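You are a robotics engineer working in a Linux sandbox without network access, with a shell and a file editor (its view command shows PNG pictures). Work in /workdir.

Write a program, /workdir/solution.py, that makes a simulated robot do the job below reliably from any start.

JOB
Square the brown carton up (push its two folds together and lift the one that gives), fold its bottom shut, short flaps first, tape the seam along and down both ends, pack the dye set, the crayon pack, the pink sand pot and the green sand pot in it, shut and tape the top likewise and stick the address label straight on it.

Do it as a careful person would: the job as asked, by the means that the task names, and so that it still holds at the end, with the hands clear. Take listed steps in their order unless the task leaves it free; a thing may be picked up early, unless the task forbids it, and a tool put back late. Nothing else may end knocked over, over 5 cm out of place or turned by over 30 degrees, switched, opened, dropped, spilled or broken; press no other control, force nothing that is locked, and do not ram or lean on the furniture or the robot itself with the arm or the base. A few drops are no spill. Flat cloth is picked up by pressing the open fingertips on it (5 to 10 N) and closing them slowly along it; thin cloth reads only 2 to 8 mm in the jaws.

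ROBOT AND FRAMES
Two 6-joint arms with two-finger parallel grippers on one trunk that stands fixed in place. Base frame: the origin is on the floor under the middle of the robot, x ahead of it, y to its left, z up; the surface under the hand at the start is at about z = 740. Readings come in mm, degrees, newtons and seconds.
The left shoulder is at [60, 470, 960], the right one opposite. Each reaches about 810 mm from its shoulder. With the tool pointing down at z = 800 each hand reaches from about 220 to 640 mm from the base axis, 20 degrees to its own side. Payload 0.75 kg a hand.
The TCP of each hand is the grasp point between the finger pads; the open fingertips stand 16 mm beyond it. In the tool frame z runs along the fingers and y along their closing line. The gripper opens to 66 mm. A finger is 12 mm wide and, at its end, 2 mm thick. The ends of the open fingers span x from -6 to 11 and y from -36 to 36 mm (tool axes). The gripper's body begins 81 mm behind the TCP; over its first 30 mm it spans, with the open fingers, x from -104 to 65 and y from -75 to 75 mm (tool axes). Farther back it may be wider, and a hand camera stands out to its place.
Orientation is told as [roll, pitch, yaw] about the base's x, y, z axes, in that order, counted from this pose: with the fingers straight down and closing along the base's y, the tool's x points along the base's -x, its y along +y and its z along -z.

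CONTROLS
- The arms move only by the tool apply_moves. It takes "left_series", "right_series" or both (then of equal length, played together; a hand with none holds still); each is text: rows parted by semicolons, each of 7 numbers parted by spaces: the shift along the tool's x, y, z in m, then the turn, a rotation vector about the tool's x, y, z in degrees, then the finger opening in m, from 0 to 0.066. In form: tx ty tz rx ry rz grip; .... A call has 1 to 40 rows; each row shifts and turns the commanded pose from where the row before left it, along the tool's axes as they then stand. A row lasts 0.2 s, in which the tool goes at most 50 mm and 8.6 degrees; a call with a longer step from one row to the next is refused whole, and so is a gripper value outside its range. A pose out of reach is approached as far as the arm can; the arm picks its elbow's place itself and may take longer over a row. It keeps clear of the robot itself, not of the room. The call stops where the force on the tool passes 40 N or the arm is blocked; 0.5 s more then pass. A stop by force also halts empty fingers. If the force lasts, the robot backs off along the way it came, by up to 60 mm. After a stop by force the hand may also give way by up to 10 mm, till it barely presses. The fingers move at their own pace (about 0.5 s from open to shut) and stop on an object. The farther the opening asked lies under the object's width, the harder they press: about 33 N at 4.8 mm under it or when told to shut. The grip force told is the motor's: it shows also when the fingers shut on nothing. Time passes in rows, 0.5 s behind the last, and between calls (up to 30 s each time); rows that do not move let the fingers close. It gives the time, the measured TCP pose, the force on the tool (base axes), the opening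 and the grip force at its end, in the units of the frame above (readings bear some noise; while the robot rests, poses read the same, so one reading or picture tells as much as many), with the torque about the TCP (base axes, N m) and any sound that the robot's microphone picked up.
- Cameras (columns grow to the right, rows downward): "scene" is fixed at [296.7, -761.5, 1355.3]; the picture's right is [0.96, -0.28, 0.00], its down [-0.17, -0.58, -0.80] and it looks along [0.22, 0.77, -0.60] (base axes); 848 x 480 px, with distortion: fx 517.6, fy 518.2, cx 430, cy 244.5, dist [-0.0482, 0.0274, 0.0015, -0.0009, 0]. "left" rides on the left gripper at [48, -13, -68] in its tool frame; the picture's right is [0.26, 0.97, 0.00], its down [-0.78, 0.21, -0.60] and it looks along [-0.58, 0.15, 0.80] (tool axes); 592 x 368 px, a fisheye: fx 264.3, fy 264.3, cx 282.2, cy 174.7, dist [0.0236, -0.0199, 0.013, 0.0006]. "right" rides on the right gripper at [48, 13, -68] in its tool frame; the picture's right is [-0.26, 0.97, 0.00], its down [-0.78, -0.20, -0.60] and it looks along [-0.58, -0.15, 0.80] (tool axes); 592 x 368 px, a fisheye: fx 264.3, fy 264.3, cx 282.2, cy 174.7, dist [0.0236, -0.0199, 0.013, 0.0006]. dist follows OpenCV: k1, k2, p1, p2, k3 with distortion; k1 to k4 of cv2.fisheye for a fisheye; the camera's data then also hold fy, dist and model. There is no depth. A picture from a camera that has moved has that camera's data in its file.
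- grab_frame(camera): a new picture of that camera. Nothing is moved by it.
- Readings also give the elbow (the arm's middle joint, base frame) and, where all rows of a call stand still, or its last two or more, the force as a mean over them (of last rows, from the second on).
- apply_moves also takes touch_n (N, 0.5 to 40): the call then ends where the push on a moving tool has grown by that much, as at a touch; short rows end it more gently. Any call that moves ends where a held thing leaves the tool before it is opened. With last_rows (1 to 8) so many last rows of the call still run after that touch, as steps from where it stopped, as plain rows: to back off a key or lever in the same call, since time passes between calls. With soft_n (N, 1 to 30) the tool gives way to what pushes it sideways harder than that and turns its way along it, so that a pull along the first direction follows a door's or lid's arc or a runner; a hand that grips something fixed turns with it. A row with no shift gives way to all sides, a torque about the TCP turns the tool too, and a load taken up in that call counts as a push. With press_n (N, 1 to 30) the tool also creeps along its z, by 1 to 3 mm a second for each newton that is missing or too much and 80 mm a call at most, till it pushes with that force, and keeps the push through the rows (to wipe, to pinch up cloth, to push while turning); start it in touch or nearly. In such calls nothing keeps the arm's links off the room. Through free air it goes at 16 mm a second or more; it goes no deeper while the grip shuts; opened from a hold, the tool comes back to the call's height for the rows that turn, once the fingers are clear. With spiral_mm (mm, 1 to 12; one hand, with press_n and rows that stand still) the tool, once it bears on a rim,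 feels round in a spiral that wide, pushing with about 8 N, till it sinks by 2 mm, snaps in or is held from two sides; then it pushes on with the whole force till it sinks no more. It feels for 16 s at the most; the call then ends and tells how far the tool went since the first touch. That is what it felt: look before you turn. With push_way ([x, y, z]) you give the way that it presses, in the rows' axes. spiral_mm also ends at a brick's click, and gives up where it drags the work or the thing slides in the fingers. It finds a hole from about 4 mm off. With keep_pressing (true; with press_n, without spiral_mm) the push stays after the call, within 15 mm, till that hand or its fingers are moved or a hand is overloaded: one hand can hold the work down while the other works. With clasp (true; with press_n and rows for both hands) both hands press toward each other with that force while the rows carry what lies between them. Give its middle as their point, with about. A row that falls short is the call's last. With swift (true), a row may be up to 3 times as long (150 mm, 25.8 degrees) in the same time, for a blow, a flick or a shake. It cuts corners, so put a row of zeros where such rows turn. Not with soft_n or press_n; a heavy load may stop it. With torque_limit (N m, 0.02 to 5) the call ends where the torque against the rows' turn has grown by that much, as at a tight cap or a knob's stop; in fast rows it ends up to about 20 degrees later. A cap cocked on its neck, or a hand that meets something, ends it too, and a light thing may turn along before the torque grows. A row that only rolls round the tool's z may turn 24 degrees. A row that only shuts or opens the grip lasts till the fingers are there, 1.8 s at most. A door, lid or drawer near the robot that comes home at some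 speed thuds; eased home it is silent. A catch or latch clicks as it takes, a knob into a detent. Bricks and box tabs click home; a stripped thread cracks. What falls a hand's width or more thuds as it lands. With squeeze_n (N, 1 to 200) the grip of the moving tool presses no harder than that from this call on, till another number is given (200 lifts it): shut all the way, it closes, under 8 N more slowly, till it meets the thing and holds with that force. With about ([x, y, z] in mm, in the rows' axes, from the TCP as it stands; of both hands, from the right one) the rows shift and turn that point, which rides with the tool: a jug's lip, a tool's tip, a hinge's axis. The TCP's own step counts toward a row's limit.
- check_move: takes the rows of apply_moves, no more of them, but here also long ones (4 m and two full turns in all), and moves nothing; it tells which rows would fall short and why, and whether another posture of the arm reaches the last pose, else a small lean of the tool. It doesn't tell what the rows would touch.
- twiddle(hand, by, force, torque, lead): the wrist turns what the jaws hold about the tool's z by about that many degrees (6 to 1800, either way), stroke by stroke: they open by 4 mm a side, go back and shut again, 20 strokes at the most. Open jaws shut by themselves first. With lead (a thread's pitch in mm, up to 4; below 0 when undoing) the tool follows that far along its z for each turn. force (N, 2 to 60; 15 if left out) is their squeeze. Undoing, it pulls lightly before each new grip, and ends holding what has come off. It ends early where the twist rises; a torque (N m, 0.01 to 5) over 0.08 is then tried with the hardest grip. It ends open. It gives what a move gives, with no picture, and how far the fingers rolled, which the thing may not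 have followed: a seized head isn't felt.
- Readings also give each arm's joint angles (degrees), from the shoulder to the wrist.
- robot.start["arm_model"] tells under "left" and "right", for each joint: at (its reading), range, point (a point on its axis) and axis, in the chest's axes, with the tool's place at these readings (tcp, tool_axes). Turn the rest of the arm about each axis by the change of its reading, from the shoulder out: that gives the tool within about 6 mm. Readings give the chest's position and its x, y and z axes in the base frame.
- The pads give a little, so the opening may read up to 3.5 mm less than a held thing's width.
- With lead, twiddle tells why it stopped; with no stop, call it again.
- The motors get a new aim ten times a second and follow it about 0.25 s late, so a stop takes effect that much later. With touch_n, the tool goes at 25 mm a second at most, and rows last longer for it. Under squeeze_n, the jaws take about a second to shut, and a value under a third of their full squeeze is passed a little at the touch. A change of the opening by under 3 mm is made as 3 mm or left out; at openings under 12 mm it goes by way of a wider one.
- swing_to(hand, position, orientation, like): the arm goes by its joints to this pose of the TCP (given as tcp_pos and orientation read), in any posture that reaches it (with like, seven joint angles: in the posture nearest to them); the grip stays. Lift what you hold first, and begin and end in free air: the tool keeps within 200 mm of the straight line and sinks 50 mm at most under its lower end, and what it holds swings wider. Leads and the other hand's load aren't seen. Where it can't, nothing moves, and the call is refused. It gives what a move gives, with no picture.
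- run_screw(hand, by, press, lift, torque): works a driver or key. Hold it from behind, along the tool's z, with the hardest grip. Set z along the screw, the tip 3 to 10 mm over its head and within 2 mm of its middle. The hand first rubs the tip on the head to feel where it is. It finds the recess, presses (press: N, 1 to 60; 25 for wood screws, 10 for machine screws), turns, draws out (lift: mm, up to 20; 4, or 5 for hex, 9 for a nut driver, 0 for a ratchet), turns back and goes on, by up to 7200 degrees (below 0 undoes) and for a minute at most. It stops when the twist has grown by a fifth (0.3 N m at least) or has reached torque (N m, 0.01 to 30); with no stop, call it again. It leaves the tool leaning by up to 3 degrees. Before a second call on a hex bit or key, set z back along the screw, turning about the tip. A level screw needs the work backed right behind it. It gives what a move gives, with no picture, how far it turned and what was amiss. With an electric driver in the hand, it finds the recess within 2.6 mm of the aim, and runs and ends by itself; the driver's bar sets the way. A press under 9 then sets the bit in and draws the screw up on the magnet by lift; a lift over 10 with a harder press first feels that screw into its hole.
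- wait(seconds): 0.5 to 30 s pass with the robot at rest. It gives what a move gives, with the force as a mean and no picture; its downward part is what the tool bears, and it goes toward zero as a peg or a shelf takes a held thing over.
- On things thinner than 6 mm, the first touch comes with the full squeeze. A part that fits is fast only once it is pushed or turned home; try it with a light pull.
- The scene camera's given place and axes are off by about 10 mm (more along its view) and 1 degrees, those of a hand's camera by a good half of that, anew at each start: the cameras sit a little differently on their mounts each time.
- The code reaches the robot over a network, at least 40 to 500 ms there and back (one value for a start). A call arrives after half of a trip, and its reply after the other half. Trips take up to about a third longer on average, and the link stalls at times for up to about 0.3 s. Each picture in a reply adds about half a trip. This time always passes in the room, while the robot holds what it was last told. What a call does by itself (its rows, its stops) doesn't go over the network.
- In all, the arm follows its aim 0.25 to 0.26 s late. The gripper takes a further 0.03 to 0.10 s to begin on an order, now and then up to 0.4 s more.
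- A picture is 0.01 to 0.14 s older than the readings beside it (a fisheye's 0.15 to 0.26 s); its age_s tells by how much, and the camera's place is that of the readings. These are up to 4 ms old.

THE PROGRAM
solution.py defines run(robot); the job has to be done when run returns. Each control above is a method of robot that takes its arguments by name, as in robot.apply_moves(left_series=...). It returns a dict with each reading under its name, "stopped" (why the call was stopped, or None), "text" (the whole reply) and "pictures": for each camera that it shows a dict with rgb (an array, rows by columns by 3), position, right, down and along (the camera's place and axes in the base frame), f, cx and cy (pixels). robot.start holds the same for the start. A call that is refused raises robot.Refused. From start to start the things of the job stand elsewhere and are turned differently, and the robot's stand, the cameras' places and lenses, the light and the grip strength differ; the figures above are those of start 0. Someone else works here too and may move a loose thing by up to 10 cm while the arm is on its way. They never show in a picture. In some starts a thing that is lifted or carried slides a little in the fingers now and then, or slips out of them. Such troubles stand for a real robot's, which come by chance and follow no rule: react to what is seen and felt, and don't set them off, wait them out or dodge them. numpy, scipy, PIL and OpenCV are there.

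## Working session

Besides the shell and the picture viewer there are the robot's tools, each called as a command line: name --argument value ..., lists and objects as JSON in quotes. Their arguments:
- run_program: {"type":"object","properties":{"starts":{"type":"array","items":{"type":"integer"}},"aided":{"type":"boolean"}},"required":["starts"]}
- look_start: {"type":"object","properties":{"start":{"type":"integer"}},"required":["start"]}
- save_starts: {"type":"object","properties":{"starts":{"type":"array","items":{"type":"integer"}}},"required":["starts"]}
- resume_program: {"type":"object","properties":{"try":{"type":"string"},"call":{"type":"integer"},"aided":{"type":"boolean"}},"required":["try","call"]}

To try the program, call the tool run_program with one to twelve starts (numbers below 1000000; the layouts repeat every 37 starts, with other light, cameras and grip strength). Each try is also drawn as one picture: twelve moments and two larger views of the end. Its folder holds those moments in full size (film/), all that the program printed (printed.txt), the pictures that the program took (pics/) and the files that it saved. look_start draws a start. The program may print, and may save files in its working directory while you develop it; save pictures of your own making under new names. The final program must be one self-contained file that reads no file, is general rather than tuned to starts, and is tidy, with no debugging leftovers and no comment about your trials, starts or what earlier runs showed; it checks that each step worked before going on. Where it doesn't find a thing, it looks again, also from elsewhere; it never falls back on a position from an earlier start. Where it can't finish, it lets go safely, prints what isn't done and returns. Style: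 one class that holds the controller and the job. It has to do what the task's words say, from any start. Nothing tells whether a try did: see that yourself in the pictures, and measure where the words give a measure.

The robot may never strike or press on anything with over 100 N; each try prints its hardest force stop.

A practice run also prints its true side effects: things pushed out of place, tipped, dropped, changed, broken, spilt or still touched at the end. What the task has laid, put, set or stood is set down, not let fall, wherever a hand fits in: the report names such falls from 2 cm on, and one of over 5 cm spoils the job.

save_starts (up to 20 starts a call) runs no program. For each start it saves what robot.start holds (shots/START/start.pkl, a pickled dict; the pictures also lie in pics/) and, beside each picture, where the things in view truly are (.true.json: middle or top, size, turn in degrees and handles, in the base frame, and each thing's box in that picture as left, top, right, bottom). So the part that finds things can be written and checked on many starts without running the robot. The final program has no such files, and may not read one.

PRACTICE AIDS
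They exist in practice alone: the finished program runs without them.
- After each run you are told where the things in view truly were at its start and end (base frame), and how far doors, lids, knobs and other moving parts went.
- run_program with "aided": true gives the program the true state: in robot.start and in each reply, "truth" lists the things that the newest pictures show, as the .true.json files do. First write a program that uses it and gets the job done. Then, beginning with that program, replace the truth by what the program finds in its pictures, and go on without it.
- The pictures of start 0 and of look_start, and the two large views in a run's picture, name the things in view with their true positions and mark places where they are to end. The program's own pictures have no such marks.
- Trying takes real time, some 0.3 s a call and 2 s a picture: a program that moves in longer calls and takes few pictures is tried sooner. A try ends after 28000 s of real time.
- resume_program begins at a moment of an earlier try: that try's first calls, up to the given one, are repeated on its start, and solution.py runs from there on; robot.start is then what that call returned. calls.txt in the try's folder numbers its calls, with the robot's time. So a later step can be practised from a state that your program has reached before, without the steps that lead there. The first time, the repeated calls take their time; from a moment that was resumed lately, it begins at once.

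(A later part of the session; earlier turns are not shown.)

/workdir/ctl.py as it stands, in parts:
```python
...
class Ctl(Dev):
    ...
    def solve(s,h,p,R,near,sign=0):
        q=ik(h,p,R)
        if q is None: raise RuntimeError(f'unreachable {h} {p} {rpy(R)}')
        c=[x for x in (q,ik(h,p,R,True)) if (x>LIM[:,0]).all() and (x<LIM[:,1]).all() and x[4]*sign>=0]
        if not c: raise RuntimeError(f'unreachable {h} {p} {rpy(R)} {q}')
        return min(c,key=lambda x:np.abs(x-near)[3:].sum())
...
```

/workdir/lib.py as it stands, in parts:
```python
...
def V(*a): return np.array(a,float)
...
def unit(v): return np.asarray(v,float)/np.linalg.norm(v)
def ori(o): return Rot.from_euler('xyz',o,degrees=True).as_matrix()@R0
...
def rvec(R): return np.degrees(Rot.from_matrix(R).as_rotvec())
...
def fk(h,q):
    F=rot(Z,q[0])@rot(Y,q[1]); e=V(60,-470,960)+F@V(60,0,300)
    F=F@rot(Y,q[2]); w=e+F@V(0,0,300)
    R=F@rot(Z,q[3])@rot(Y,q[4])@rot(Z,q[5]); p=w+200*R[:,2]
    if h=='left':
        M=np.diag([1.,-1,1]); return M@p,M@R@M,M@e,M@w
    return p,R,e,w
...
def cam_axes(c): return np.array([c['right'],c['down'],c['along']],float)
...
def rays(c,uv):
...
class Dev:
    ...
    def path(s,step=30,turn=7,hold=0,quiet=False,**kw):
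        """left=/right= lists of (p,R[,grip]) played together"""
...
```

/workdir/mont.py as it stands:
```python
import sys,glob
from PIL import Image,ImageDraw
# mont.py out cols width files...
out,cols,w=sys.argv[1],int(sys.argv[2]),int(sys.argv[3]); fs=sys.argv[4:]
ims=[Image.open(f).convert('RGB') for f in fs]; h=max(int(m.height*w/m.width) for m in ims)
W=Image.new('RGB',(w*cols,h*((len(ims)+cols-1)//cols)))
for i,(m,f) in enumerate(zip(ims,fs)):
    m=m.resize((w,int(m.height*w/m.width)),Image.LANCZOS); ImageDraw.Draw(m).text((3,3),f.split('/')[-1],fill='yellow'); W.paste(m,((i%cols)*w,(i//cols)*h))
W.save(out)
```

run_program --starts '[9,1,2]' --aided true

```text
start 9: the program ran to its end; ended at 134 s after 68 calls; force stops 0; side effects: none; picture: runs/056_start9/film.png
truly, at the start (base frame, mm): brown carton middle [437.0, -64.0, 742.0], turned -93.0 degrees; dye set middle [321.0, 134.0, 756.0], turned 102.0 degrees; brown carton inside top [395.0, -62.0, 818.0], turned -93.0 degrees; crayon pack middle [460.0, 193.0, 751.0], turned 107.0 degrees; sand pot middle [335.0, 304.0, 759.0], turned -78.0 degrees; sand pot middle [422.0, 339.0, 759.0], turned -13.0 degrees; address label middle [611.0, 151.0, 815.0], turned -103.0 degrees; brown carton left bottom flap middle [356.0, -25.0, 748.0], turned to 0.0 degrees (shut 90.0, open 0.0); brown carton front bottom flap middle [351.0, -60.0, 742.0], turned to 0.0 degrees (shut 90.0, open 0.0); brown carton left wall middle [439.0, -29.0, 748.0], turned to 2.0 degrees (shut 90.0, open 0.0); brown carton back bottom flap middle [343.0, -209.0, 751.0], turned to 0.0 degrees (shut 90.0, open 0.0); brown carton left top flap middle [521.0, -33.0, 748.0], turned to 0.0 degrees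 (shut 90.0, open 0.0); brown carton back wall middle [429.0, -214.0, 751.0], turned to 178.0 degrees (shut 90.0, open 0.0); brown carton front top flap middle [523.0, -69.0, 742.0], turned to 0.0 degrees (shut 90.0, open 0.0); brown carton right bottom flap middle [345.0, -245.0, 744.0], turned to -0.0 degrees (shut 90.0, open 0.0); brown carton right wall middle [427.0, -249.0, 744.0], turned to 2.0 degrees (shut 90.0, open 0.0)
truly, at the end (base frame, mm): brown carton middle [437.0, -64.0, 742.0], turned -93.0 degrees; dye set middle [321.0, 134.0, 756.0], turned 102.0 degrees; brown carton inside top [395.0, -62.0, 818.0], turned -93.0 degrees; crayon pack middle [460.0, 193.0, 751.0], turned 107.0 degrees; sand pot middle [335.0, 304.0, 759.0], turned -78.0 degrees; sand pot middle [422.0, 339.0, 759.0], turned -13.0 degrees; address label middle [611.0, 151.0, 815.0], turned -103.0 degrees; red tape gun middle [444.0, -496.0, 769.0], turned 10.0 degrees; brown carton right bottom flap middle [345.0, -245.0, 744.0], turned to -0.0 degrees (shut 90.0, open 0.0); brown carton right wall middle [427.0, -249.0, 744.0], turned to 2.0 degrees (shut 90.0, open 0.0); brown carton back bottom flap middle [343.0, -209.0, 751.0], turned to 0.0 degrees (shut 90.0, open 0.0); brown carton back wall middle [429.0, -214.0, 751.0], turned to 178.0 degrees (shut 90.0, open 0.0)
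truly, parts that move: brown carton left bottom flap turns from 90 (shut) to 0 (open) degrees: 0 at the start, 0 to 0 on the way, 0 at the end; brown carton front bottom flap turns from 90 (shut) to 0 (open) degrees: 0 at the start, 0 to 0 on the way, 0 at the end; brown carton left wall turns from 90 (shut) to 0 (open) degrees: 2 at the start, 2 to 2 on the way, 2 at the end; brown carton back bottom flap turns from 90 (shut) to 0 (open) degrees: 0 at the start, 0 to 0 on the way, 0 at the end; brown carton left top flap turns from 90 (shut) to 0 (open) degrees: 0 at the start, 0 to 0 on the way, 0 at the end; brown carton back wall turns from 90 (shut) to 0 (open) degrees: 178 at the start, 178 to 178 on the way, 178 at the end; brown carton front top flap turns from 90 (shut) to 0 (open) degrees: 0 at the start, 0 to 0 on the way, 0 at the end; brown carton right bottom flap turns from 90 (shut) to 0 (open) degrees: -0 at the start, -0 to -0 on the way, -0 at the end

start 1: the program ran to its end; ended at 119 s after 69 calls; force stops 0; side effects: none; picture: runs/056_start1/film.png
truly, at the start (base frame, mm): brown carton middle [412.0, -152.0, 742.0], turned -95.0 degrees; dye set middle [480.0, 259.0, 756.0], turned 137.0 degrees; brown carton inside top [370.0, -149.0, 818.0], turned -95.0 degrees; crayon pack middle [339.0, 110.0, 751.0], turned -112.0 degrees; sand pot middle [483.0, 127.0, 759.0], turned 9.0 degrees; sand pot middle [347.0, 278.0, 759.0], turned 121.0 degrees; address label middle [601.0, 114.0, 815.0], turned -89.0 degrees; brown carton back wall middle [400.0, -302.0, 751.0], turned to 178.0 degrees (shut 90.0, open 0.0); brown carton left wall middle [415.0, -117.0, 748.0], turned to 2.0 degrees (shut 90.0, open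 0.0); brown carton front top flap middle [498.0, -159.0, 742.0], turned to 0.0 degrees (shut 90.0, open 0.0); brown carton front bottom flap middle [326.0, -145.0, 742.0], turned to 0.0 degrees (shut 90.0, open 0.0); brown carton left top flap middle [497.0, -124.0, 748.0], turned to 0.0 degrees (shut 90.0, open 0.0); brown carton back top flap middle [486.0, -309.0, 751.0], turned to 0.0 degrees (shut 90.0, open 0.0); brown carton left bottom flap middle [333.0, -111.0, 748.0], turned to 0.0 degrees (shut 90.0, open 0.0); brown carton back bottom flap middle [314.0, -295.0, 751.0], turned to 0.0 degrees (shut 90.0, open 0.0); leaflet middle [760.0, -188.0, 873.0], turned -81.0 degrees
truly, at the end (base frame, mm): brown carton middle [412.0, -152.0, 742.0], turned -95.0 degrees; dye set middle [480.0, 259.0, 756.0], turned 137.0 degrees; brown carton inside top [370.0, -149.0, 818.0], turned -95.0 degrees; crayon pack middle [339.0, 110.0, 751.0], turned -112.0 degrees; sand pot middle [483.0, 127.0, 759.0], turned 9.0 degrees; sand pot middle [347.0, 278.0, 759.0], turned 121.0 degrees; address label middle [601.0, 114.0, 815.0], turned -89.0 degrees; red tape gun middle [444.0, -546.0, 769.0], turned 10.0 degrees; brown carton back bottom flap middle [314.0, -295.0, 751.0], turned to 0.0 degrees (shut 90.0, open 0.0); brown carton back wall middle [400.0, -302.0, 751.0], turned to 178.0 degrees (shut 90.0, open 0.0); brown carton back top flap middle [486.0, -309.0, 751.0], turned to 0.0 degrees (shut 90.0, open 0.0)
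truly, parts that move: brown carton back wall turns from 90 (shut) to 0 (open) degrees: 178 at the start, 178 to 178 on the way, 178 at the end; brown carton left wall turns from 90 (shut) to 0 (open) degrees: 2 at the start, 2 to 2 on the way, 2 at the end; brown carton front top flap turns from 90 (shut) to 0 (open) degrees: 0 at the start, 0 to 0 on the way, 0 at the end; brown carton front bottom flap turns from 90 (shut) to 0 (open) degrees: 0 at the start, 0 to 0 on the way, 0 at the end; brown carton left top flap turns from 90 (shut) to 0 (open) degrees: 0 at the start, 0 to 0 on the way, 0 at the end; brown carton back top flap turns from 90 (shut) to 0 (open) degrees: 0 at the start, 0 to 0 on the way, 0 at the end; brown carton left bottom flap turns from 90 (shut) to 0 (open) degrees: 0 at the start, 0 to 0 on the way, 0 at the end; brown carton back bottom flap turns from 90 (shut) to 0 (open) degrees: 0 at the start, 0 to 0 on the way, 0 at the end

start 2: the program crashed; ended at 0 s after 0 calls; force stops 0; side effects: none; picture: runs/056_start2/film.png
truly, at the start (base frame, mm): dye set middle [570.0, -16.0, 756.0], turned 3.0 degrees; brown carton inside top [415.0, -183.0, 818.0], turned -110.0 degrees; crayon pack middle [441.0, 72.0, 751.0], turned 169.0 degrees; sand pot middle [358.0, 229.0, 759.0], turned -61.0 degrees; sand pot middle [319.0, 110.0, 759.0], turned -34.0 degrees; address label middle [555.0, 90.0, 815.0], turned -90.0 degrees; brown carton left bottom flap middle [389.0, -136.0, 748.0], turned to 0.0 degrees (shut 90.0, open 0.0); brown carton front bottom flap middle [374.0, -168.0, 742.0], turned to 0.0 degrees (shut 90.0, open 0.0); brown carton back bottom flap middle [324.0, -309.0, 751.0], turned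 to 0.0 degrees (shut 90.0, open 0.0); brown carton left wall middle [467.0, -164.0, 748.0], turned to 2.0 degrees (shut 90.0, open 0.0); brown carton right bottom flap middle [315.0, -344.0, 744.0], turned to -0.0 degrees (shut 90.0, open 0.0); brown carton back wall middle [405.0, -338.0, 751.0], turned to 178.0 degrees (shut 90.0, open 0.0); brown carton right wall middle [393.0, -371.0, 744.0], turned to 2.0 degrees (shut 90.0, open 0.0); brown carton left top flap middle [545.0, -191.0, 748.0], turned to 0.0 degrees (shut 90.0, open 0.0); brown carton front top flap middle [536.0, -226.0, 742.0], turned to 0.0 degrees (shut 90.0, open 0.0); brown carton back top flap middle [486.0, -367.0, 751.0], turned to 0.0 degrees (shut 90.0, open 0.0)
truly, at the end (base frame, mm): dye set middle [570.0, -16.0, 756.0], turned 3.0 degrees; brown carton inside top [415.0, -183.0, 818.0], turned -110.0 degrees; crayon pack middle [441.0, 72.0, 751.0], turned 169.0 degrees; sand pot middle [358.0, 229.0, 759.0], turned -61.0 degrees; sand pot middle [319.0, 110.0, 759.0], turned -34.0 degrees; address label middle [555.0, 90.0, 815.0], turned -90.0 degrees; brown carton left bottom flap middle [389.0, -136.0, 748.0], turned to 0.0 degrees (shut 90.0, open 0.0); brown carton front bottom flap middle [374.0, -168.0, 742.0], turned to 0.0 degrees (shut 90.0, open 0.0); brown carton back bottom flap middle [324.0, -309.0, 751.0], turned to 0.0 degrees (shut 90.0, open 0.0); brown carton left wall middle [467.0, -164.0, 748.0], turned to 2.0 degrees (shut 90.0, open 0.0); brown carton right bottom flap middle [315.0, -344.0, 744.0], turned to -0.0 degrees (shut 90.0, open 0.0); brown carton back wall middle [405.0, -338.0, 751.0], turned to 178.0 degrees (shut 90.0, open 0.0); brown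 carton right wall middle [393.0, -371.0, 744.0], turned to 2.0 degrees (shut 90.0, open 0.0); brown carton left top flap middle [545.0, -191.0, 748.0], turned to 0.0 degrees (shut 90.0, open 0.0); brown carton front top flap middle [536.0, -226.0, 742.0], turned to 0.0 degrees (shut 90.0, open 0.0); brown carton back top flap middle [486.0, -367.0, 751.0], turned to 0.0 degrees (shut 90.0, open 0.0)
truly, parts that move: brown carton left bottom flap turns from 90 (shut) to 0 (open) degrees: 0 at the start, 0 to 0 on the way, 0 at the end; brown carton front bottom flap turns from 90 (shut) to 0 (open) degrees: 0 at the start, 0 to 0 on the way, 0 at the end; brown carton back bottom flap turns from 90 (shut) to 0 (open) degrees: 0 at the start, 0 to 0 on the way, 0 at the end; brown carton left wall turns from 90 (shut) to 0 (open) degrees: 2 at the start, 2 to 2 on the way, 2 at the end; brown carton right bottom flap turns from 90 (shut) to 0 (open) degrees: -0 at the start, -0 to -0 on the way, -0 at the end; brown carton back wall turns from 90 (shut) to 0 (open) degrees: 178 at the start, 178 to 178 on the way, 178 at the end; brown carton right wall turns from 90 (shut) to 0 (open) degrees: 2 at the start, 2 to 2 on the way, 2 at the end; brown carton left top flap turns from 90 (shut) to 0 (open) degrees: 0 at the start, 0 to 0 on the way, 0 at the end
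Traceback (most recent call last):
  File "solution.py", line 6, in run
    s=Ctl(robot); C,a=s.C(); C[2]=745; b=np.cross(Z,a); P=np.array([C+x*a+y*b for x in(-110,260) for y in(-122,122)]); rng=np.random.default_rng(1)
                      ~~~^^
  File "/workdir/ctl.py", line 123, in C
    t=s.T['brown carton']; a=rot(Z,t['yaw'])@X; return V(*t['centre']),a
      ~~~^^^^^^^^^^^^^^^^
KeyError: 'brown carton'
```

```bash
cd /workdir; for d in runs/056_start*; do echo $d; ls -l --time-style=full-iso $d | awk '{print $7,$9}' | sort | sed -n '2,3p;$p'; done; python3 mont.py v/m.png 4 400 $(ls runs/056_start9/pics/*_left.png | head -8) $(ls runs/056_start1/pics/*_right.png | head -8)
```

```text
runs/056_start1
00:00:00.000000000 calls.txt
00:00:00.000000000 film.png
11:30:56.405111298 film
runs/056_start2
00:00:00.000000000 film.png
11:25:05.208701304 solution.py
11:25:17.817098922 film
runs/056_start9
00:00:00.000000000 calls.txt
00:00:00.000000000 film.png
11:31:20.265112170 film
```

View /workdir/v/m.png

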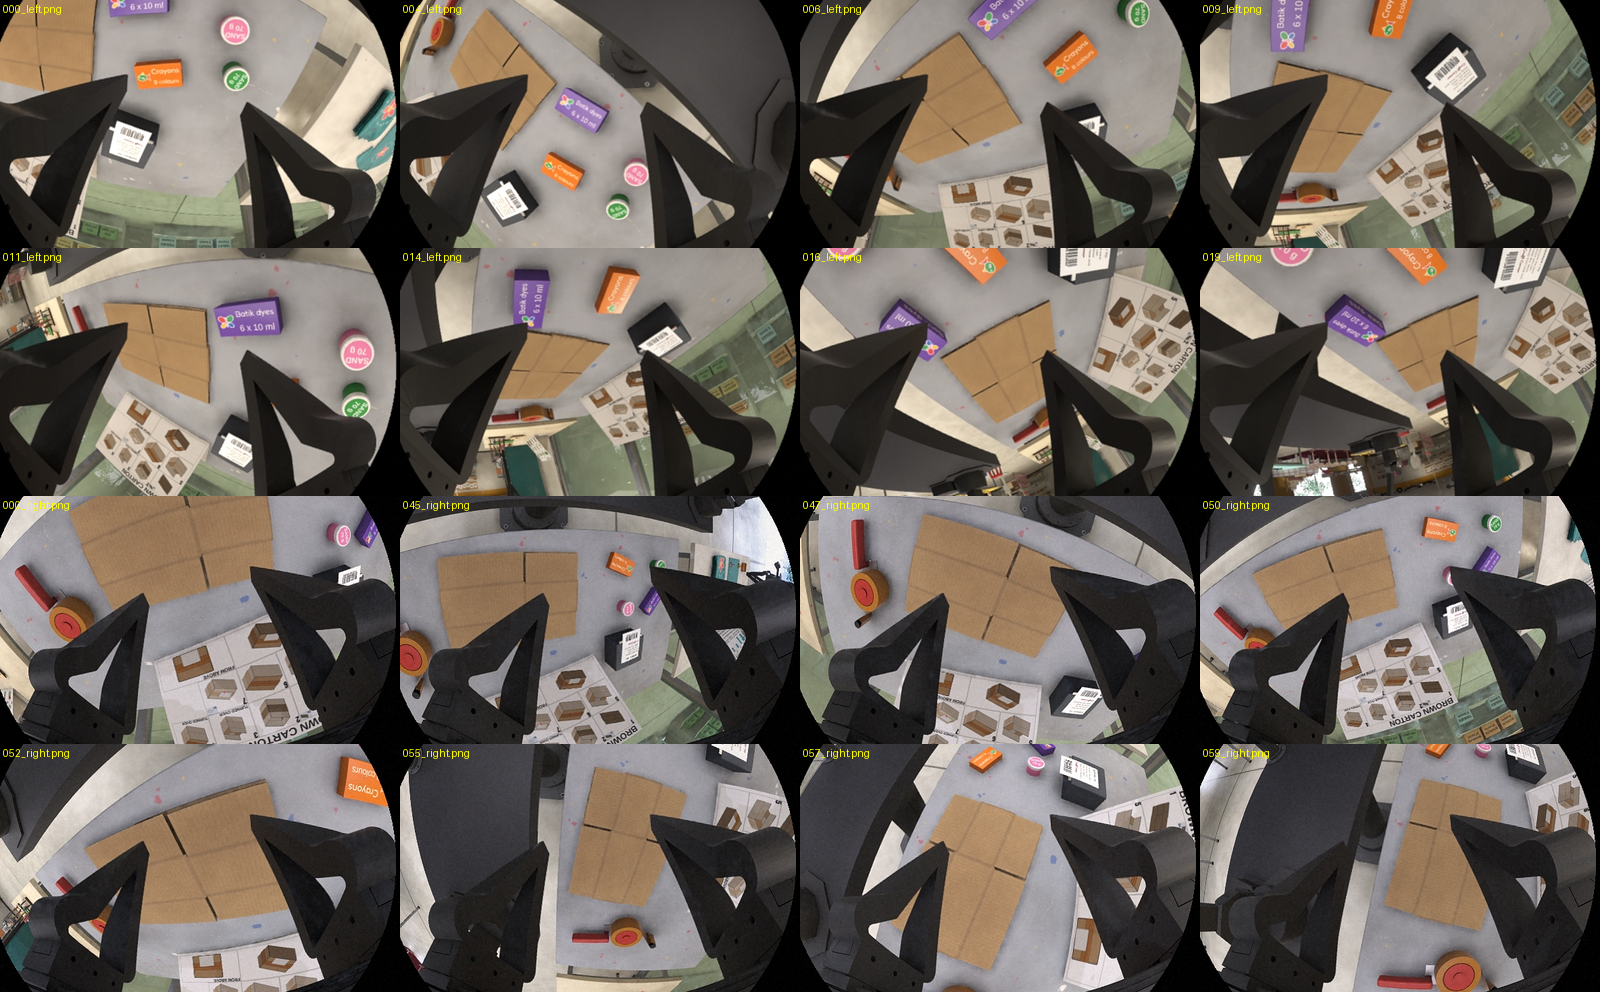

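```bash
cd /workdir; mkdir -p cal; cat > cal/m.py <<'E'
import sys,glob; sys.path.insert(0,'/workdir')
from lib import *
from scipy.optimize import least_squares
def load(d):
    S=[]
    for f in sorted(glob.glob(d+'/*_left*.pkl')+glob.glob(d+'/*_right*.pkl')):
        c,t,r=pickle.load(open(f,'rb')); h='left' if '_left' in os.path.basename(f) else 'right'
        S.append(dict(h=h,c=c,t=t,r=r,q=np.delete(V(*r[h+'_joint angles']),2),p=V(*r[h+'_tcp_pos']),R=ori(r[h+'_orientation']),f=f))
    return S
sift=cv2.SIFT_create(1500,contrastThreshold=.02)
def feats(e):
    rgb=e['c']['rgb']; g=cv2.cvtColor(rgb,cv2.COLOR_RGB2GRAY); m=(cv2.blur(g,(9,9))>55).astype(np.uint8); m=cv2.erode(m,np.ones((5,5),np.uint8))
    k,d=sift.detectAndCompute(g,m); d=np.sqrt(d/d.sum(1,keepdims=True)); e['uv']=np.array([x.pt for x in k])-.25; e['d']=d
    e['w']=rays(e['c'],e['uv']); e['A']=cam_axes(e['c']); e['b']=e['w']@e['A'].T; e['o']=V(*e['c']['position'])
def match(a,b):
    S=a['d']@b['d'].T; t=unit(b['o']-a['o']); n=np.cross(a['w'],t); n/=np.linalg.norm(n,axis=1)[:,None]
    ok=(np.abs(n@b['w'].T)<.17)&((a['w']@t)[:,None]>(b['w']@t)[None]-.1)
    D=np.sqrt(np.maximum(2-2*np.where(ok,S,0),0)); j=D.argmin(1); p=np.partition(D,1,axis=1); i=np.arange(len(j))
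    k=(p[:,0]<.72*p[:,1])&(D.argmin(0)[j]==i)&(p[:,0]<.45)
    return i[k],j[k]
def pairs(S):
    for e in S: feats(e)
    I=[];J=[];A=[];B=[]
    for i in range(len(S)):
        for j in range(i):
            if np.linalg.norm(S[i]['o']-S[j]['o'])<25: continue
            u,v=match(S[i],S[j]); I+=[i]*len(u);J+=[j]*len(u);A.append(S[i]['b'][u]);B.append(S[j]['b'][v])
    return np.array(I),np.array(J),np.vstack(A),np.vstack(B)
def epi(M,O,Rs):
    I,J,A,B=M; a=np.einsum('nij,nj->ni',Rs[I],A); b=np.einsum('nij,nj->ni',Rs[J],B); t=O[J]-O[I]
    n1=np.cross(t,a); n2=np.cross(t,b); return 264*(n1*b).sum(1)/np.sqrt((n1**2).sum(1)+(n2**2).sum(1))
if __name__=='__main__':
    S=load(sys.argv[1]); t0=time.time(); M=pairs(S); print(len(S),len(M[0]),time.time()-t0,[len(e['uv']) for e in S]); print(np.bincount(M[0],minlength=len(S))+np.bincount(M[1],minlength=len(S)))
    for e in S[:3]+S[-2:]:
        p,R=fk(e['h'],e['q'])[:2]; print(e['h'],p-e['p'],rvec(R@e['R'].T),'cam in tool',e['R'].T@(e['o']-e['p']),np.round(e['A']@e['R'],3).ravel().tolist())
    pickle.dump((S,M),open('/tmp/cal_%s.pk'%sys.argv[1].split('start')[-1],'wb'))
E
python3 cal/m.py runs/056_start9; python3 cal/m.py runs/056_start1 | head -3; python3 -c "
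import pickle;d=pickle.load(open('shots/9/start.pkl','rb'));print(d['arm_model']); print(d.keys())"
```

```text
32 19956 3.3066494464874268 [546, 828, 1065, 933, 995, 924, 1026, 1140, 1167, 504, 351, 674, 672, 1237, 517, 674, 841, 660, 612, 778, 1205, 522, 409, 397, 322, 639, 371, 542, 1117, 636, 1081, 568]
[ 713 1727 1861 2051 1324 2105 1943 1750 1135  570  623 1793 1651 2174  603  566 1503 1396 1074 1584 1107  639  561  881  314 1380  694 1303 1818 1001 1428  640]
left [ 0.4 -0.4  0.3] [-0.1  0.  -0.1] cam in tool [ 47.2 -13.7 -67.8] [0.258, 0.966, 0.0, -0.778, 0.208, -0.593, -0.573, 0.153, 0.805]
left [ 0.1 -0.5 -0.8] [ 0.1  0.1 -0.1] cam in tool [ 46.2 -12.2 -68. ] [0.255, 0.967, -0.002, -0.774, 0.203, -0.6, -0.58, 0.154, 0.8]
left [ 0.5 -0.3 -0. ] [ 0.1 -0.  -0.1] cam in tool [ 47.2 -11.8 -67.5] [0.254, 0.967, -0.004, -0.777, 0.201, -0.597, -0.576, 0.155, 0.803]
right [ 0.4  0.2 -0.3] [-0.   0.1 -0. ] cam in tool [ 47.9  13.2 -67.4] [-0.258, 0.966, -0.002, -0.774, -0.208, -0.598, -0.578, -0.152, 0.802]
right [ 0.7  0.2 -0.2] [-0. -0.  0.] cam in tool [ 47.7  12.5 -68.3] [-0.255, 0.967, -0.001, -0.778, -0.206, -0.594, -0.574, -0.151, 0.804]
32 12347 2.803664207458496 [673, 663, 1150, 517, 715, 656, 905, 809, 970, 797, 418, 635, 837, 598, 667, 509, 724, 542, 885, 491, 404, 539, 331, 680, 267, 707, 542, 758, 459, 499, 590, 542]
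[1111 1190  937  595  657  607  551  895  707 1125  583 1215  727  893  501  485  975  861 1203  631  485  643  529  853  453  999 1001  891  625  691  672  403]
left [ 0.3 -0.2 -0.2] [ 0. -0. -0.] cam in tool [ 47.4 -13.3 -66.9] [0.254, 0.967, 0.003, -0.776, 0.206, -0.596, -0.577, 0.149, 0.803]
{'left': {'at': [39.74, 4.16, 0.0, 94.47, 0.01, 82.22, 39.58], 'range': [[-175.0, 175.0], [-104.0, 70.0], [0.0, 0.0], [2.0, 178.0], [-175.0, 175.0], [-105.0, 126.0], [-175.0, 175.0]], 'point': [[60.0, 470.0, -48.0], [60.0, 470.0, 0.0], [60.0, 470.0, 0.0], [122.4, 418.1, 294.9], [274.5, 291.7, 264.9], [350.5, 228.5, 249.9], [349.3, 229.5, 145.1]], 'axis': [[0.0, 0.0, -1.0], [0.6394, 0.7689, 0.0], [0.0, 0.0, 0.0], [0.6394, 0.7689, 0.0], [-0.7602, 0.6321, 0.15], [0.6393, 0.7689, -0.0002], [0.0116, -0.0094, 0.9999]], 'slides': [False, False, False, False, False, False, False], 'tcp': [348.2, 230.3, 50.2], 'tool_axes': [[-0.9999, 0.0019, 0.0108], [0.002, 1.0, 0.0094], [-0.0108, 0.0094, -0.9999]]}, 'right': {'at': [55.52, 34.72, 0.0, 45.16, 0.02, 101.07, 55.25], 'range': [[-175.0, 175.0], [-104.0, 70.0], [0.0, 0.0], [2.0, 178.0], [-175.0, 175.0], [-105.0, 126.0], [-175.0, 175.0]], 'point': [[60.0, -470.0, -48.1], [60.0, -470.0, 0.0], [60.0, -470.0, 0.0], [184.4, -288.8, 212.7], [295.9, -126.5, 247.8], [351.6, -45.3, 265.4], [350.6, -46.7, 160.7]], 'axis': [[0.0, 0.0, 1.0], [-0.8244, 0.5661, 0.0], [0.0, 0.0, 0.0], [-0.8244, 0.5661, 0.0], [0.5572, 0.8115, 0.1758], [-0.8244, 0.566, 0.0004], [-0.0097, -0.0135, -0.9999]], 'slides': [False, False, False, False, False, False, False], 'tcp': [349.7, -48.0, 65.7], 'tool_axes': [[-1.0, -0.0039, 0.0089], [-0.004, 0.9999, -0.0134], [-0.0089, -0.0134, -0.9999]]}}
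dict_keys(['stopped', 'text', 'time_s', 'left_tcp_pos', 'left_orientation', 'left_wrist_force', 'left_ft_torque', 'left_grip_width', 'left_grasp_force', 'left_joint angles', 'left_elbow', 'right_tcp_pos', 'right_orientation', 'right_wrist_force', 'right_ft_torque', 'right_grip_width', 'right_grasp_force', 'right_joint angles', 'right_elbow', 'chest position', 'chest axes', 'pictures', 'arm_model'])
```

```bash
cd /workdir; cat > cal/f.py <<'E'
from m import *
import scipy.sparse as sp
def res(a,b,t):
    n1=np.cross(t,a); n2=np.cross(t,b); return 264*(n1*b).sum(1)/np.sqrt((n1**2).sum(1)+(n2**2).sum(1))
def normal(M,O,Rs,sc):
    I,J,A,B=M; a=np.einsum('nij,nj->ni',Rs[I],A); b=np.einsum('nij,nj->ni',Rs[J],B); t=O[J]-O[I]; r=res(a,b,t); e=1e-4
    dt=np.column_stack([(res(a,b,t+e*x)-r)/e for x in np.eye(3)]); k=np.radians(e)
    da=np.column_stack([(res(a+k*np.cross(x,a),b,t)-r)/e for x in np.eye(3)]); db=np.column_stack([(res(a,b+k*np.cross(x,b),t)-r)/e for x in np.eye(3)])
    w=1/(1+(r/sc)**2); n=len(r); cols=np.hstack([6*I[:,None]+np.arange(6),6*J[:,None]+np.arange(6)])
    Jm=sp.csr_matrix(((np.hstack([-dt,da,dt,db])*w[:,None]).ravel(),(np.repeat(np.arange(n),12),cols.ravel())),shape=(n,6*len(O)))
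    return (Jm.T@Jm).toarray(),Jm.T@(w*r),r
def free(S,M):
    O0=np.array([e['o'] for e in S]); R0=np.array([e['A'].T for e in S]); x=np.zeros((len(S),6)); P=np.tile(V(1,1,1,100,100,100)/15**2,len(S))
    for sc in (20,15,10,7,5,3,2,1.5,1,1,1,1,1,1,1):
        Rs=Rot.from_rotvec(np.radians(x[:,3:])).as_matrix()@R0; Hh,g,r=normal(M,O0+x[:,:3],Rs,sc); k=1/sc**2
        x-=np.linalg.solve(Hh*k+np.diag(P),g*k+P*x.ravel()).reshape(-1,6)
    print('inl',np.mean(abs(r)<1.5),'med',np.median(abs(r))); return x,O0+x[:,:3],Rs,Hh
if __name__=='__main__':
    S,M=pickle.load(open(f'/tmp/cal_{sys.argv[1]}.pk','rb')); x,O,Rs,Hh=free(S,M)
    for e,v in zip(S,x): print(e['h'][0],e['q'],v[:3],np.round(v[3:],2).tolist())
    pickle.dump((x,O,Rs,Hh),open(f'/tmp/free_{sys.argv[1]}.pk','wb'))
E
cd cal; python3 f.py 9; python3 f.py 1 | head -1
```

```text
inl 0.7950491080376829 med 0.21748271254394425
l [ 33.8  -8.1 112.1  38.   75.6  47.9] [-6.8 -1.  -7.5] [1.74, -1.44, 0.97]
l [52.3 15.5 85.4  1.2 74.9  4.4] [-2.4 -0.9 -5.9] [0.07, -1.37, 0.08]
l [ 49.8   7.  102.6 -19.1  56.  -14.9] [-1.7 -2.8 -0.8] [-0.0, -0.98, -1.0]
l [ 37.4  -5.6 122.7  41.   51.7  -7.3] [-6.   0.4 -7.4] [1.41, -1.07, 0.14]
l [ 44.  -17.6 137.  -11.   33.  -22.8] [-2.9 -3.   1.4] [0.07, -0.76, -1.25]
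l [ 36.    4.9 108.7   7.1  44.9 -95.4] [-0.8 -3.3 -1.1] [1.27, -0.89, -0.56]
l [  19.1    1.3  116.5   32.7   53.1 -129. ] [-1.8  0.6 -3.8] [2.73, -0.57, -0.16]
l [  20.6   -9.2  136.4   50.1   27.6 -134.4] [-3.9  1.2 -1. ] [2.46, -0.1, -0.48]
l [   1.6   24.3   87.5   46.    83.8 -144. ] [ -5.3   2.4 -11. ] [3.5, 0.8, 0.18]
l [  37.1   33.7   47.8   -5.   102.8 -131.7] [ 1.5 -4.2 -6.5] [1.68, -1.23, 0.64]
l [  54.4   31.8   60.3  -17.5   73.7 -124.8] [ 0.8 -7.6 -1.1] [0.4, -1.06, -0.04]
l [ 56.7  22.1  59.7  -9.6  88.3 -74.1] [ 1.6 -5.3 -1.6] [0.33, -1.49, 0.6]
l [ 59.4  14.4  66.8  -0.4  99.3 -44.3] [ 2.4 -4.9 -3. ] [0.05, -1.39, 0.9]
l [ 34.8  11.   69.2 -14.3  81.2 -43.4] [ 1.  -0.  -0.9] [1.22, -1.21, 0.48]
l [  6.1 -35.7 145.4  47.9  31.8 117.6] [-7.  -4.5  0.2] [3.07, -0.02, 0.73]
l [ -2.6  -0.8 133.4  58.3  43.5 130. ] [-9.7 -2.8 -4.8] [3.6, 0.99, -0.4]
r [-10.6  -6.1 110.1  42.  108.1 -12.6] [ 3.7 -0.   2.6] [-3.41, 2.74, -0.08]
r [ 19.5   1.2  78.8  -4.6 105.3 -39.2] [ 6.1 -0.5  5.3] [-1.78, -0.37, -1.23]
r [ 41.7   4.9  98.  -15.5  85.3 -10.9] [-1.2  3.1  4.9] [-0.67, -1.33, -0.38]
r [ 40.  -16.6 116.6   2.3  77.9  21.4] [-1.1  3.4  4.7] [-1.32, -0.38, -0.68]
r [ 23.2 -27.1 114.9  35.3  75.3 -11.4] [-0.6 -4.2  0.6] [-1.67, 1.27, -1.25]
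r [ 31.9  -1.7 125.6  39.8  51.5  24.8] [-5.5  4.6  3. ] [-1.66, 1.06, 0.08]
r [ 7.6  1.6 97.8 50.4 92.7 79.6] [ 7.3  4.  -3.4] [-1.89, 2.25, -0.14]
r [15.6 22.4 70.4 39.2 78.7 94.7] [ 7.5 11.1 -0.8] [-1.66, 2.23, -0.5]
r [ 56.9  17.   81.9   5.6  67.8 117.6] [-0.7 14.4  8.3] [-0.53, 0.66, -0.63]
r [29.9  2.6 81.2 31.1 98.1 11.8] [0.8 1.6 2.3] [-2.33, 0.62, -1.38]
r [ 34.3  11.3 113.9  -4.9  52.3 -60.1] [ 4.  -2.5  4.8] [-0.43, -0.42, 0.11]
r [ 16.5 -15.4 119.6   1.4  70.8 -84.6] [ 7.9 -5.1  5.9] [-1.27, -0.21, -0.72]
r [  14.1  -17.3  118.1    5.2   45.1 -113.5] [ 7.2 -4.   4.1] [-0.22, 0.29, -0.41]
r [  30.4  -26.8  141.7  -24.8   34.  -104.9] [6.1 0.6 4.6] [1.16, -0.4, 0.46]
r [ -3.8 -16.7 150.   63.9  56.3 -60.7] [-8.1 -3.4 -2. ] [-1.76, 2.72, 0.46]
r [  50.8   -0.6   92.9  -39.2   72.5 -145.9] [ 7.5 12.4 10. ] [1.35, -0.58, 0.21]
inl 0.6926378877460112 med 0.36085651527805757
```

```bash
cd /workdir/cal; cat > g.py <<'E'
from m import *
np.set_printoptions(precision=2)
def chain(h,q):
    F=rot(Z,q[0]); ax=[Z,F@Y,F@Y]; o=V(60,-470,960); pt=[o,o]; F=F@rot(Y,q[1]); e=o+F@V(60,0,300); pt.append(e); F=F@rot(Y,q[2]); w=e+F@V(0,0,300); pt+=[w]*3
    ax.append(F@Z); F=F@rot(Z,q[3]); ax.append(F@Y); F=F@rot(Y,q[4]); ax.append(F@Z); R=F@rot(Z,q[5])
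    ms=[(.8,(o+e)/2,1),(.6,(e+w)/2,2),(.9,w+R@V(-8,0,95),5)]
    return np.array([sum(m*ax[j]@np.cross(c-pt[j],-9.81*Z)/1000 for m,c,k in ms if k>=j) for j in range(6)])
def setup(k):
    S,M=pickle.load(open(f'/tmp/cal_{k}.pk','rb')); x,O,Rs,Hh=pickle.load(open(f'/tmp/free_{k}.pk','rb')); prev={}
    for e in S:
        h=e['h']; e['tau']=chain(h,e['q']); e['way']=np.sign(e['q']-prev.get(h,e['q'])); prev[h]=e['q']
        p,R=fk(h,e['q'])[:2]; J=np.zeros((6,12))
        for j in range(6):
            d=e['q'].copy(); d[j]+=.01; p1,R1=fk(h,d)[:2]; J[:3,j]=(p1+R1@CAM[h][0]-p-R@CAM[h][0])/.01; J[3:,j]=rvec(R1@R.T)/.01
        J[:3,6:9]=R; J[3:,9:]=R; e['J']=J
    return S,x,O
def fit(k,terms,show=False):
    S,x,O=setup(k); A=[]
    for e,o in zip(S,O):
        J=e['J']; cols=[J[:,j]*f(e,j) for f,js,sg in terms for j in js]; B=np.column_stack(cols); z=0*B; o=o-O.mean(0)
        G=np.zeros((6,7)); G[:3,:3]=np.eye(3); G[3:,3:6]=np.eye(3); G[:3,3:6]=np.column_stack([np.cross(a,o)*np.pi/180 for a in np.eye(3)]); G[:3,6]=o/100
        A.append(np.hstack([B,z,G] if e['h']=='left' else [z,B,G]))
    A=np.vstack(A); w=np.tile(V(1,1,1,5,5,5),len(S)); sg=np.r_[[s for f,js,s in terms for j in js]*2,[50]*3,[5]*4]
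    th=np.linalg.solve((A*w[:,None]**2).T@A+np.diag(1/sg**2),(A*w[:,None]**2).T@x.ravel()); r=(x.ravel()-A@th).reshape(-1,6)
    print(k,'rms',r.std(0),'n',len(th))
    if show:
        n=(len(th)-7)//2
        for hh in (0,1):
            i=0; out=[]
            for f,js,s_ in terms: out.append(str(th[hh*n+i:hh*n+i+len(js)])); i+=len(js)
            print('  ',' '.join(out))
        print('   gauge',th[-7:])
    return S,r
off=(lambda e,j:1,range(6),2); mt=(lambda e,j:1,range(6,9),5); mr=(lambda e,j:1,range(9,12),.6)
sag=(lambda e,j:e['tau'][j],range(1,6),2); sgn=(lambda e,j:np.tanh(e['tau'][j]/.03),range(3,6),1); way=(lambda e,j:e['way'][j],range(6),1); gain=(lambda e,j:e['q'][j]/100,range(6),1)
if __name__=='__main__':
  for k in (9,1):
    fit(k,[off,mt,mr]); fit(k,[off,mt,mr,sag],True); fit(k,[off,mt,mr,sgn]); fit(k,[off,mt,mr,gain]); fit(k,[off,mt,mr,sag,sgn],True); fit(k,[off,mt,mr,sag,way],True);fit(k,[off,mt,mr,sag,gain],True); fit(k,[off,mt,mr,sag,sgn,way,gain])
E
python3 g.py
```

```text
9 rms [1.17 0.97 1.43 0.15 0.19 0.09] n 31
9 rms [1.17 0.96 1.35 0.16 0.16 0.07] n 41
   [ 1.05  0.42  0.45 -2.54 -1.76  0.49] [2.25 2.89 0.58] [ 0.39 -0.13 -0.09] [ 0.02 -0.24  0.6   0.39  0.15]
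   [ 0.41  0.44  0.07 -1.79 -0.74  2.19] [ 8.71  1.45 -7.17] [0.44 0.11 0.21] [-0.   -0.15  0.45  0.5   0.39]
   gauge [-1.96  3.15 -2.56  0.19  1.22  0.93 -0.43]
9 rms [1.18 0.99 1.4  0.14 0.18 0.08] n 37
9 rms [0.99 0.9  1.23 0.17 0.18 0.09] n 43
9 rms [1.15 0.97 1.34 0.15 0.17 0.07] n 47
   [ 1.05  0.39  0.42 -2.55 -1.76  0.5 ] [2.25 2.86 0.57] [ 0.39 -0.13 -0.09] [ 0.02 -0.23  0.6   0.6   0.2 ] [-0.   -0.06 -0.01]
   [ 0.42  0.44  0.07 -1.8  -0.72  2.2 ] [ 8.69  1.41 -7.16] [0.45 0.11 0.21] [-0.   -0.15  0.09  0.61  0.12] [ 0.15 -0.03  0.02]
   gauge [-1.93  3.12 -2.67  0.19  1.24  0.92 -0.43]
9 rms [1.17 0.96 1.3  0.16 0.15 0.08] n 53
   [ 1.07  0.6   0.23 -2.52 -1.77  0.49] [2.12 2.95 0.7 ] [ 0.42 -0.14 -0.09] [ 0.   -0.19  0.49  0.21  0.33] [-0.04  0.04 -0.   -0.05 -0.06 -0.04]
   [ 0.38  0.45  0.01 -1.8  -0.72  2.19] [ 8.61  1.44 -7.03] [0.43 0.11 0.21] [-0.   -0.12  0.37  0.48  0.55] [ 0.01  0.02 -0.   -0.06 -0.01 -0.  ]
   gauge [-2.09  3.46 -2.24  0.2   1.18  0.95 -0.38]
9 rms [0.95 0.9  1.22 0.16 0.15 0.09] n 53
   [ 1.01  0.21 -0.93 -2.52 -2.    0.44] [2.41 2.65 1.03] [ 0.38 -0.15 -0.08] [ 0.07 -0.15  0.36  0.49  0.3 ] [ 0.05  0.28  0.84 -0.28  0.56 -0.02]
   [ 0.12 -0.21 -1.36 -1.82 -1.    2.16] [ 8.56  1.17 -6.48] [0.44 0.11 0.21] [ 0.12 -0.05  0.2   0.66  0.87] [ 0.54 -0.14  0.99 -0.36  0.64  0.08]
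   gauge [-1.96  3.67 -2.68  0.21  1.25  0.97 -0.64]
9 rms [0.94 0.88 1.16 0.16 0.15 0.09] n 71
1 rms [2.09 2.51 1.89 0.43 0.59 0.52] n 31
1 rms [2.13 2.62 2.01 0.39 0.49 0.46] n 41
   [-1.19 -0.52 -0.27  0.06  1.91  0.83] [ 0.37  1.63 -1.79] [-0.17  0.   -0.1 ] [-0.03  0.15  1.78  0.04  3.36]
   [-0.63 -0.55 -1.05  3.41 -1.5   2.1 ] [ 4.11 -2.03 -7.67] [0.49 0.48 0.23] [-0.02  0.21  0.43  1.39  4.13]
   gauge [-0.06 -5.6  -9.83 -1.69 -0.86  0.67 -1.73]
1 rms [2.1  2.55 1.92 0.4  0.56 0.47] n 37
1 rms [1.89 2.5  1.83 0.39 0.52 0.46] n 43
1 rms [2.13 2.67 2.02 0.36 0.48 0.44] n 47
   [-1.18 -0.54 -0.01  0.16  1.92  0.87] [ 0.29  1.71 -1.8 ] [-0.19 -0.02 -0.1 ] [-0.03  0.09  2.52  0.33 -0.56] [-0.24 -0.07  0.36]
   [-0.64 -0.54 -1.02  3.44 -1.46  2.04] [ 4.13 -1.98 -7.8 ] [0.49 0.47 0.22] [-0.02  0.21  0.33  2.03 -0.04] [ 0.06 -0.16  0.48]
   gauge [ 0.08 -5.5  -9.67 -1.67 -0.94  0.66 -1.73]
1 rms [1.9  2.4  1.68 0.31 0.4  0.37] n 53
   [-1.08 -0.26 -0.55 -0.24  1.81  0.76] [-0.32  2.19 -1.34] [-0.2  -0.04 -0.09] [-0.02  0.15  0.75  0.27  0.91] [-0.18 -0.2  -0.18 -0.52 -0.37 -0.29]
   [-0.68 -0.36 -0.71  3.32 -1.62  2.19] [ 3.7  -2.13 -7.69] [0.49 0.46 0.24] [-0.06  0.15  0.13  0.69  1.61] [-0.05 -0.05 -0.18 -0.22 -0.28 -0.3 ]
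   gauge [-1.07 -4.36 -8.99 -1.62 -0.81  0.77 -1.37]
1 rms [1.91 2.54 1.84 0.37 0.48 0.43] n 53
   [-0.63  0.97  1.15  0.14  2.34  0.9 ] [-0.24  2.07 -3.17] [-0.13  0.12 -0.11] [-0.28  0.16  1.25 -0.75  1.92] [-0.98  0.69 -1.41 -0.31 -1.26  0.12]
   [-0.62 -0.63  1.82  3.34 -1.11  2.17] [ 3.81 -2.05 -7.82] [0.45 0.46 0.23] [-0.03 -0.11  1.79  1.33  3.54] [-0.02 -1.17 -1.6   1.6  -0.55  0.  ]
   gauge [-0.01 -4.17 -9.64 -1.61 -0.87  0.75 -1.33]
1 rms [1.81 2.43 1.59 0.28 0.38 0.32] n 71
```

```bash
cd /workdir/cal; cat > h.py <<'E'
from f import *
from g import chain
np.set_printoptions(precision=2)
def campose(e,th,d):
    h=e['h']; p0,R0=fk(h,e['q'])[:2]; p,R=fk(h,e['q']+th[:6]+d)[:2]
    return p+R@(R0.T@(e['o']-p0)+th[6:9]), R@rot_(th[9:])@R0.T@e['A'].T
def rot_(v): return Rot.from_rotvec(np.radians(v)).as_matrix()
def calib(S,M,sd=.2):
    n=len(S); x=np.zeros(24+6*n); P=1/np.r_[[1.5,1,1,2.5,2.5,2.5,5,5,5,.5,.5,.5]*2,[sd]*(6*n)]**2; B=np.zeros((6*n,len(x)))
    for i,e in enumerate(S):
        h=e['h']; k=12*(h=='right'); p,R=fk(h,e['q'])[:2]; J=jac(h,e['q']); J[:3]=np.radians(1000*J[:3]+np.cross(J[3:].T,e['o']-p).T)
        B[6*i:6*i+6,k:k+6]=B[6*i:6*i+6,24+6*i:30+6*i]=J; B[6*i:6*i+3,k+6:k+9]=B[6*i+3:6*i+6,k+9:k+12]=R
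    for sc in (20,15,10,7,5,4,3,2,1.5,1,1,1,1,1):
        C=[campose(e,x[12*(e['h']=='right'):][:12],x[24+6*i:30+6*i]) for i,e in enumerate(S)]; O=np.array([c[0] for c in C]); Rs=np.array([c[1] for c in C])
        Hh,g,r=normal(M,O,Rs,sc); k=1/sc**2; N=B.T@Hh@B*k+np.diag(P)
        x-=np.linalg.solve(N,B.T@g*k+P*x)
    return x,O,Rs,r,np.linalg.inv(N)
def sub(S,M,idx):
    m=-np.ones(len(S),int); m[idx]=np.arange(len(idx)); k=(m[M[0]]>=0)&(m[M[1]]>=0); return [S[i] for i in idx],(m[M[0][k]],m[M[1][k]],M[2][k],M[3][k])
def tips(x):
    o=[]
    for h,k in (('left',0),('right',12)):
        for p,R in ((V(380,-80,930),ori([0,0,0])),(V(400,-100,770),ori([0,0,45]))):
            p=p+(150*Y if h=='left' else 0); q=ik(h,p,R); o.append(fk(h,q+x[k:k+6])[0]-p)
    return np.ravel(o)
if __name__=='__main__':
  for k in (9,1):
    S,M=pickle.load(open(f'/tmp/cal_{k}.pk','rb')); x,O,Rs,r,C=calib(S,M); print(k,np.mean(abs(r)<1.5),np.median(abs(r))); print(x[:24].reshape(2,12)); print('sd',np.sqrt(np.diag(C))[:24].reshape(2,12)); d=x[24:].reshape(-1,6); print('d rms',d.std(0),tips(x))
    pickle.dump((x,O,Rs,None),open(f'/tmp/par_{k}.pk','wb'))
    way=np.array([np.sign(S[i]['q']-S[i-1]['q']) for i in range(32)]); tau=np.array([chain(e['h'],e['q']) for e in S]); ok=np.arange(32)%16>0
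    print('way',[round(np.polyfit(way[ok,j],d[ok,j],1)[0],2) for j in range(6)],'tau',[round(np.polyfit(tau[ok,j],d[ok,j],1)[0],2) for j in range(1,6)])
    rng=np.random.default_rng(0)
    for n in (8,8,8,6,6,6,4,4):
        idx=np.r_[np.sort(rng.choice(16,n,False)),16+np.sort(rng.choice(16,n,False))]; x2=calib(*sub(S,M,idx))[0]; print(n,np.round(tips(x2)-tips(x),1).tolist())
E
python3 h.py
```

```text
9 0.7948987773100822 0.21657818544086482
[[ 1.11  0.45 -0.46 -2.86 -1.78  0.58  2.4   3.07 -0.39  0.43 -0.1  -0.06]
 [ 0.39  0.48 -0.6  -1.98 -0.66  2.39  9.97  1.57 -7.78  0.44 -0.07  0.1 ]]
sd [[0.1  0.15 0.16 0.1  0.1  0.5  0.41 0.53 0.83 0.06 0.06 0.49]
 [0.11 0.17 0.18 0.1  0.11 0.5  0.55 0.52 0.82 0.07 0.06 0.49]]
d rms [0.03 0.06 0.04 0.07 0.07 0.05] [ 4.84 -6.47 -1.31  3.35 -6.98 -1.78  5.55  1.59 -0.99  4.77  1.86 -1.47]
way [np.float64(0.01), np.float64(0.0), np.float64(-0.01), np.float64(-0.03), np.float64(-0.03), np.float64(-0.02)] tau [np.float64(0.0), np.float64(-0.01), np.float64(0.1), np.float64(0.16), np.float64(-0.1)]
8 [0.6, 0.5, 0.4, 0.7, 0.4, 0.4, 0.9, -0.9, 0.9, 1.0, -0.7, 0.9]
8 [0.0, -0.5, -0.4, -0.1, -0.4, -0.5, -0.1, -0.5, 0.4, -0.1, -0.5, 0.6]
8 [-0.6, 0.3, 0.3, -0.5, 0.2, 0.5, -0.8, -0.1, 0.9, -0.6, 0.1, 1.0]
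6 [-0.1, 0.4, -1.1, -0.3, 0.7, -1.1, -1.7, 1.5, 0.2, -1.6, 1.7, 0.1]
6 [0.3, 0.9, -1.8, -0.0, 1.4, -1.9, -1.7, 2.4, -1.2, -1.8, 2.3, -1.2]
6 [-1.2, 0.1, -0.3, -1.2, 0.2, -0.1, -2.5, 1.3, 1.5, -2.1, 1.8, 1.5]
4 [-0.3, 2.0, -1.0, -0.4, 2.2, -0.7, -3.7, -0.5, 1.0, -3.6, -0.3, 1.5]
4 [-0.1, 0.5, -1.1, -0.3, 0.7, -1.0, -2.6, 1.3, 1.1, -2.2, 1.5, 1.4]
1 0.6901271563942658 0.39754864935403794
[[ -0.69  -0.53  -0.08  -0.36   2.04   1.19   0.5    2.2   -3.09  -0.16   0.07  -0.08]
 [ -0.49  -0.74   0.11   3.34  -1.43   2.66   4.2   -2.05 -12.82   0.2    0.37   0.13]]
sd [[0.1  0.15 0.15 0.11 0.1  0.5  0.4  0.57 0.76 0.07 0.07 0.49]
 [0.11 0.18 0.22 0.1  0.14 0.5  0.6  0.53 1.07 0.07 0.07 0.49]]
d rms [0.24 0.17 0.14 0.41 0.27 0.29] [ 1.65  9.71  5.22  2.8   8.64  5.45 -2.27  8.31  6.39  0.85  8.62  6.37]
way [np.float64(-0.06), np.float64(-0.11), np.float64(-0.03), np.float64(-0.32), np.float64(-0.2), np.float64(-0.19)] tau [np.float64(-0.04), np.float64(0.12), np.float64(0.3), np.float64(0.35), np.float64(2.48)]
8 [1.3, 2.6, 1.6, 1.6, 2.2, 1.6, -1.7, 3.0, 1.9, -1.0, 3.6, 1.7]
8 [0.4, -1.1, 1.9, 0.6, -1.7, 1.8, 1.1, 0.6, 1.0, 1.4, 0.7, 0.9]
8 [0.4, -1.3, -2.4, -0.1, -0.7, -2.8, 2.1, -0.9, 1.1, 2.3, -0.9, 1.2]
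6 [1.8, 1.1, 0.0, 1.8, 1.1, -0.0, -0.7, 1.1, 1.7, -0.3, 1.4, 1.8]
6 [5.6, 4.1, -8.2, 4.2, 6.3, -8.5, 1.3, 3.4, -2.0, 1.3, 2.9, -2.7]
6 [0.9, 1.2, -0.5, 0.9, 1.3, -0.5, -1.0, 2.7, -1.2, -1.0, 2.5, -1.5]
4 [-2.0, -1.0, -4.3, -2.9, -0.1, -3.7, -0.9, 4.3, -4.7, -1.4, 3.2, -5.1]
4 [3.0, 4.8, -4.7, 2.6, 6.4, -4.4, -1.1, -0.5, 0.9, -0.9, -0.3, 1.2]
```

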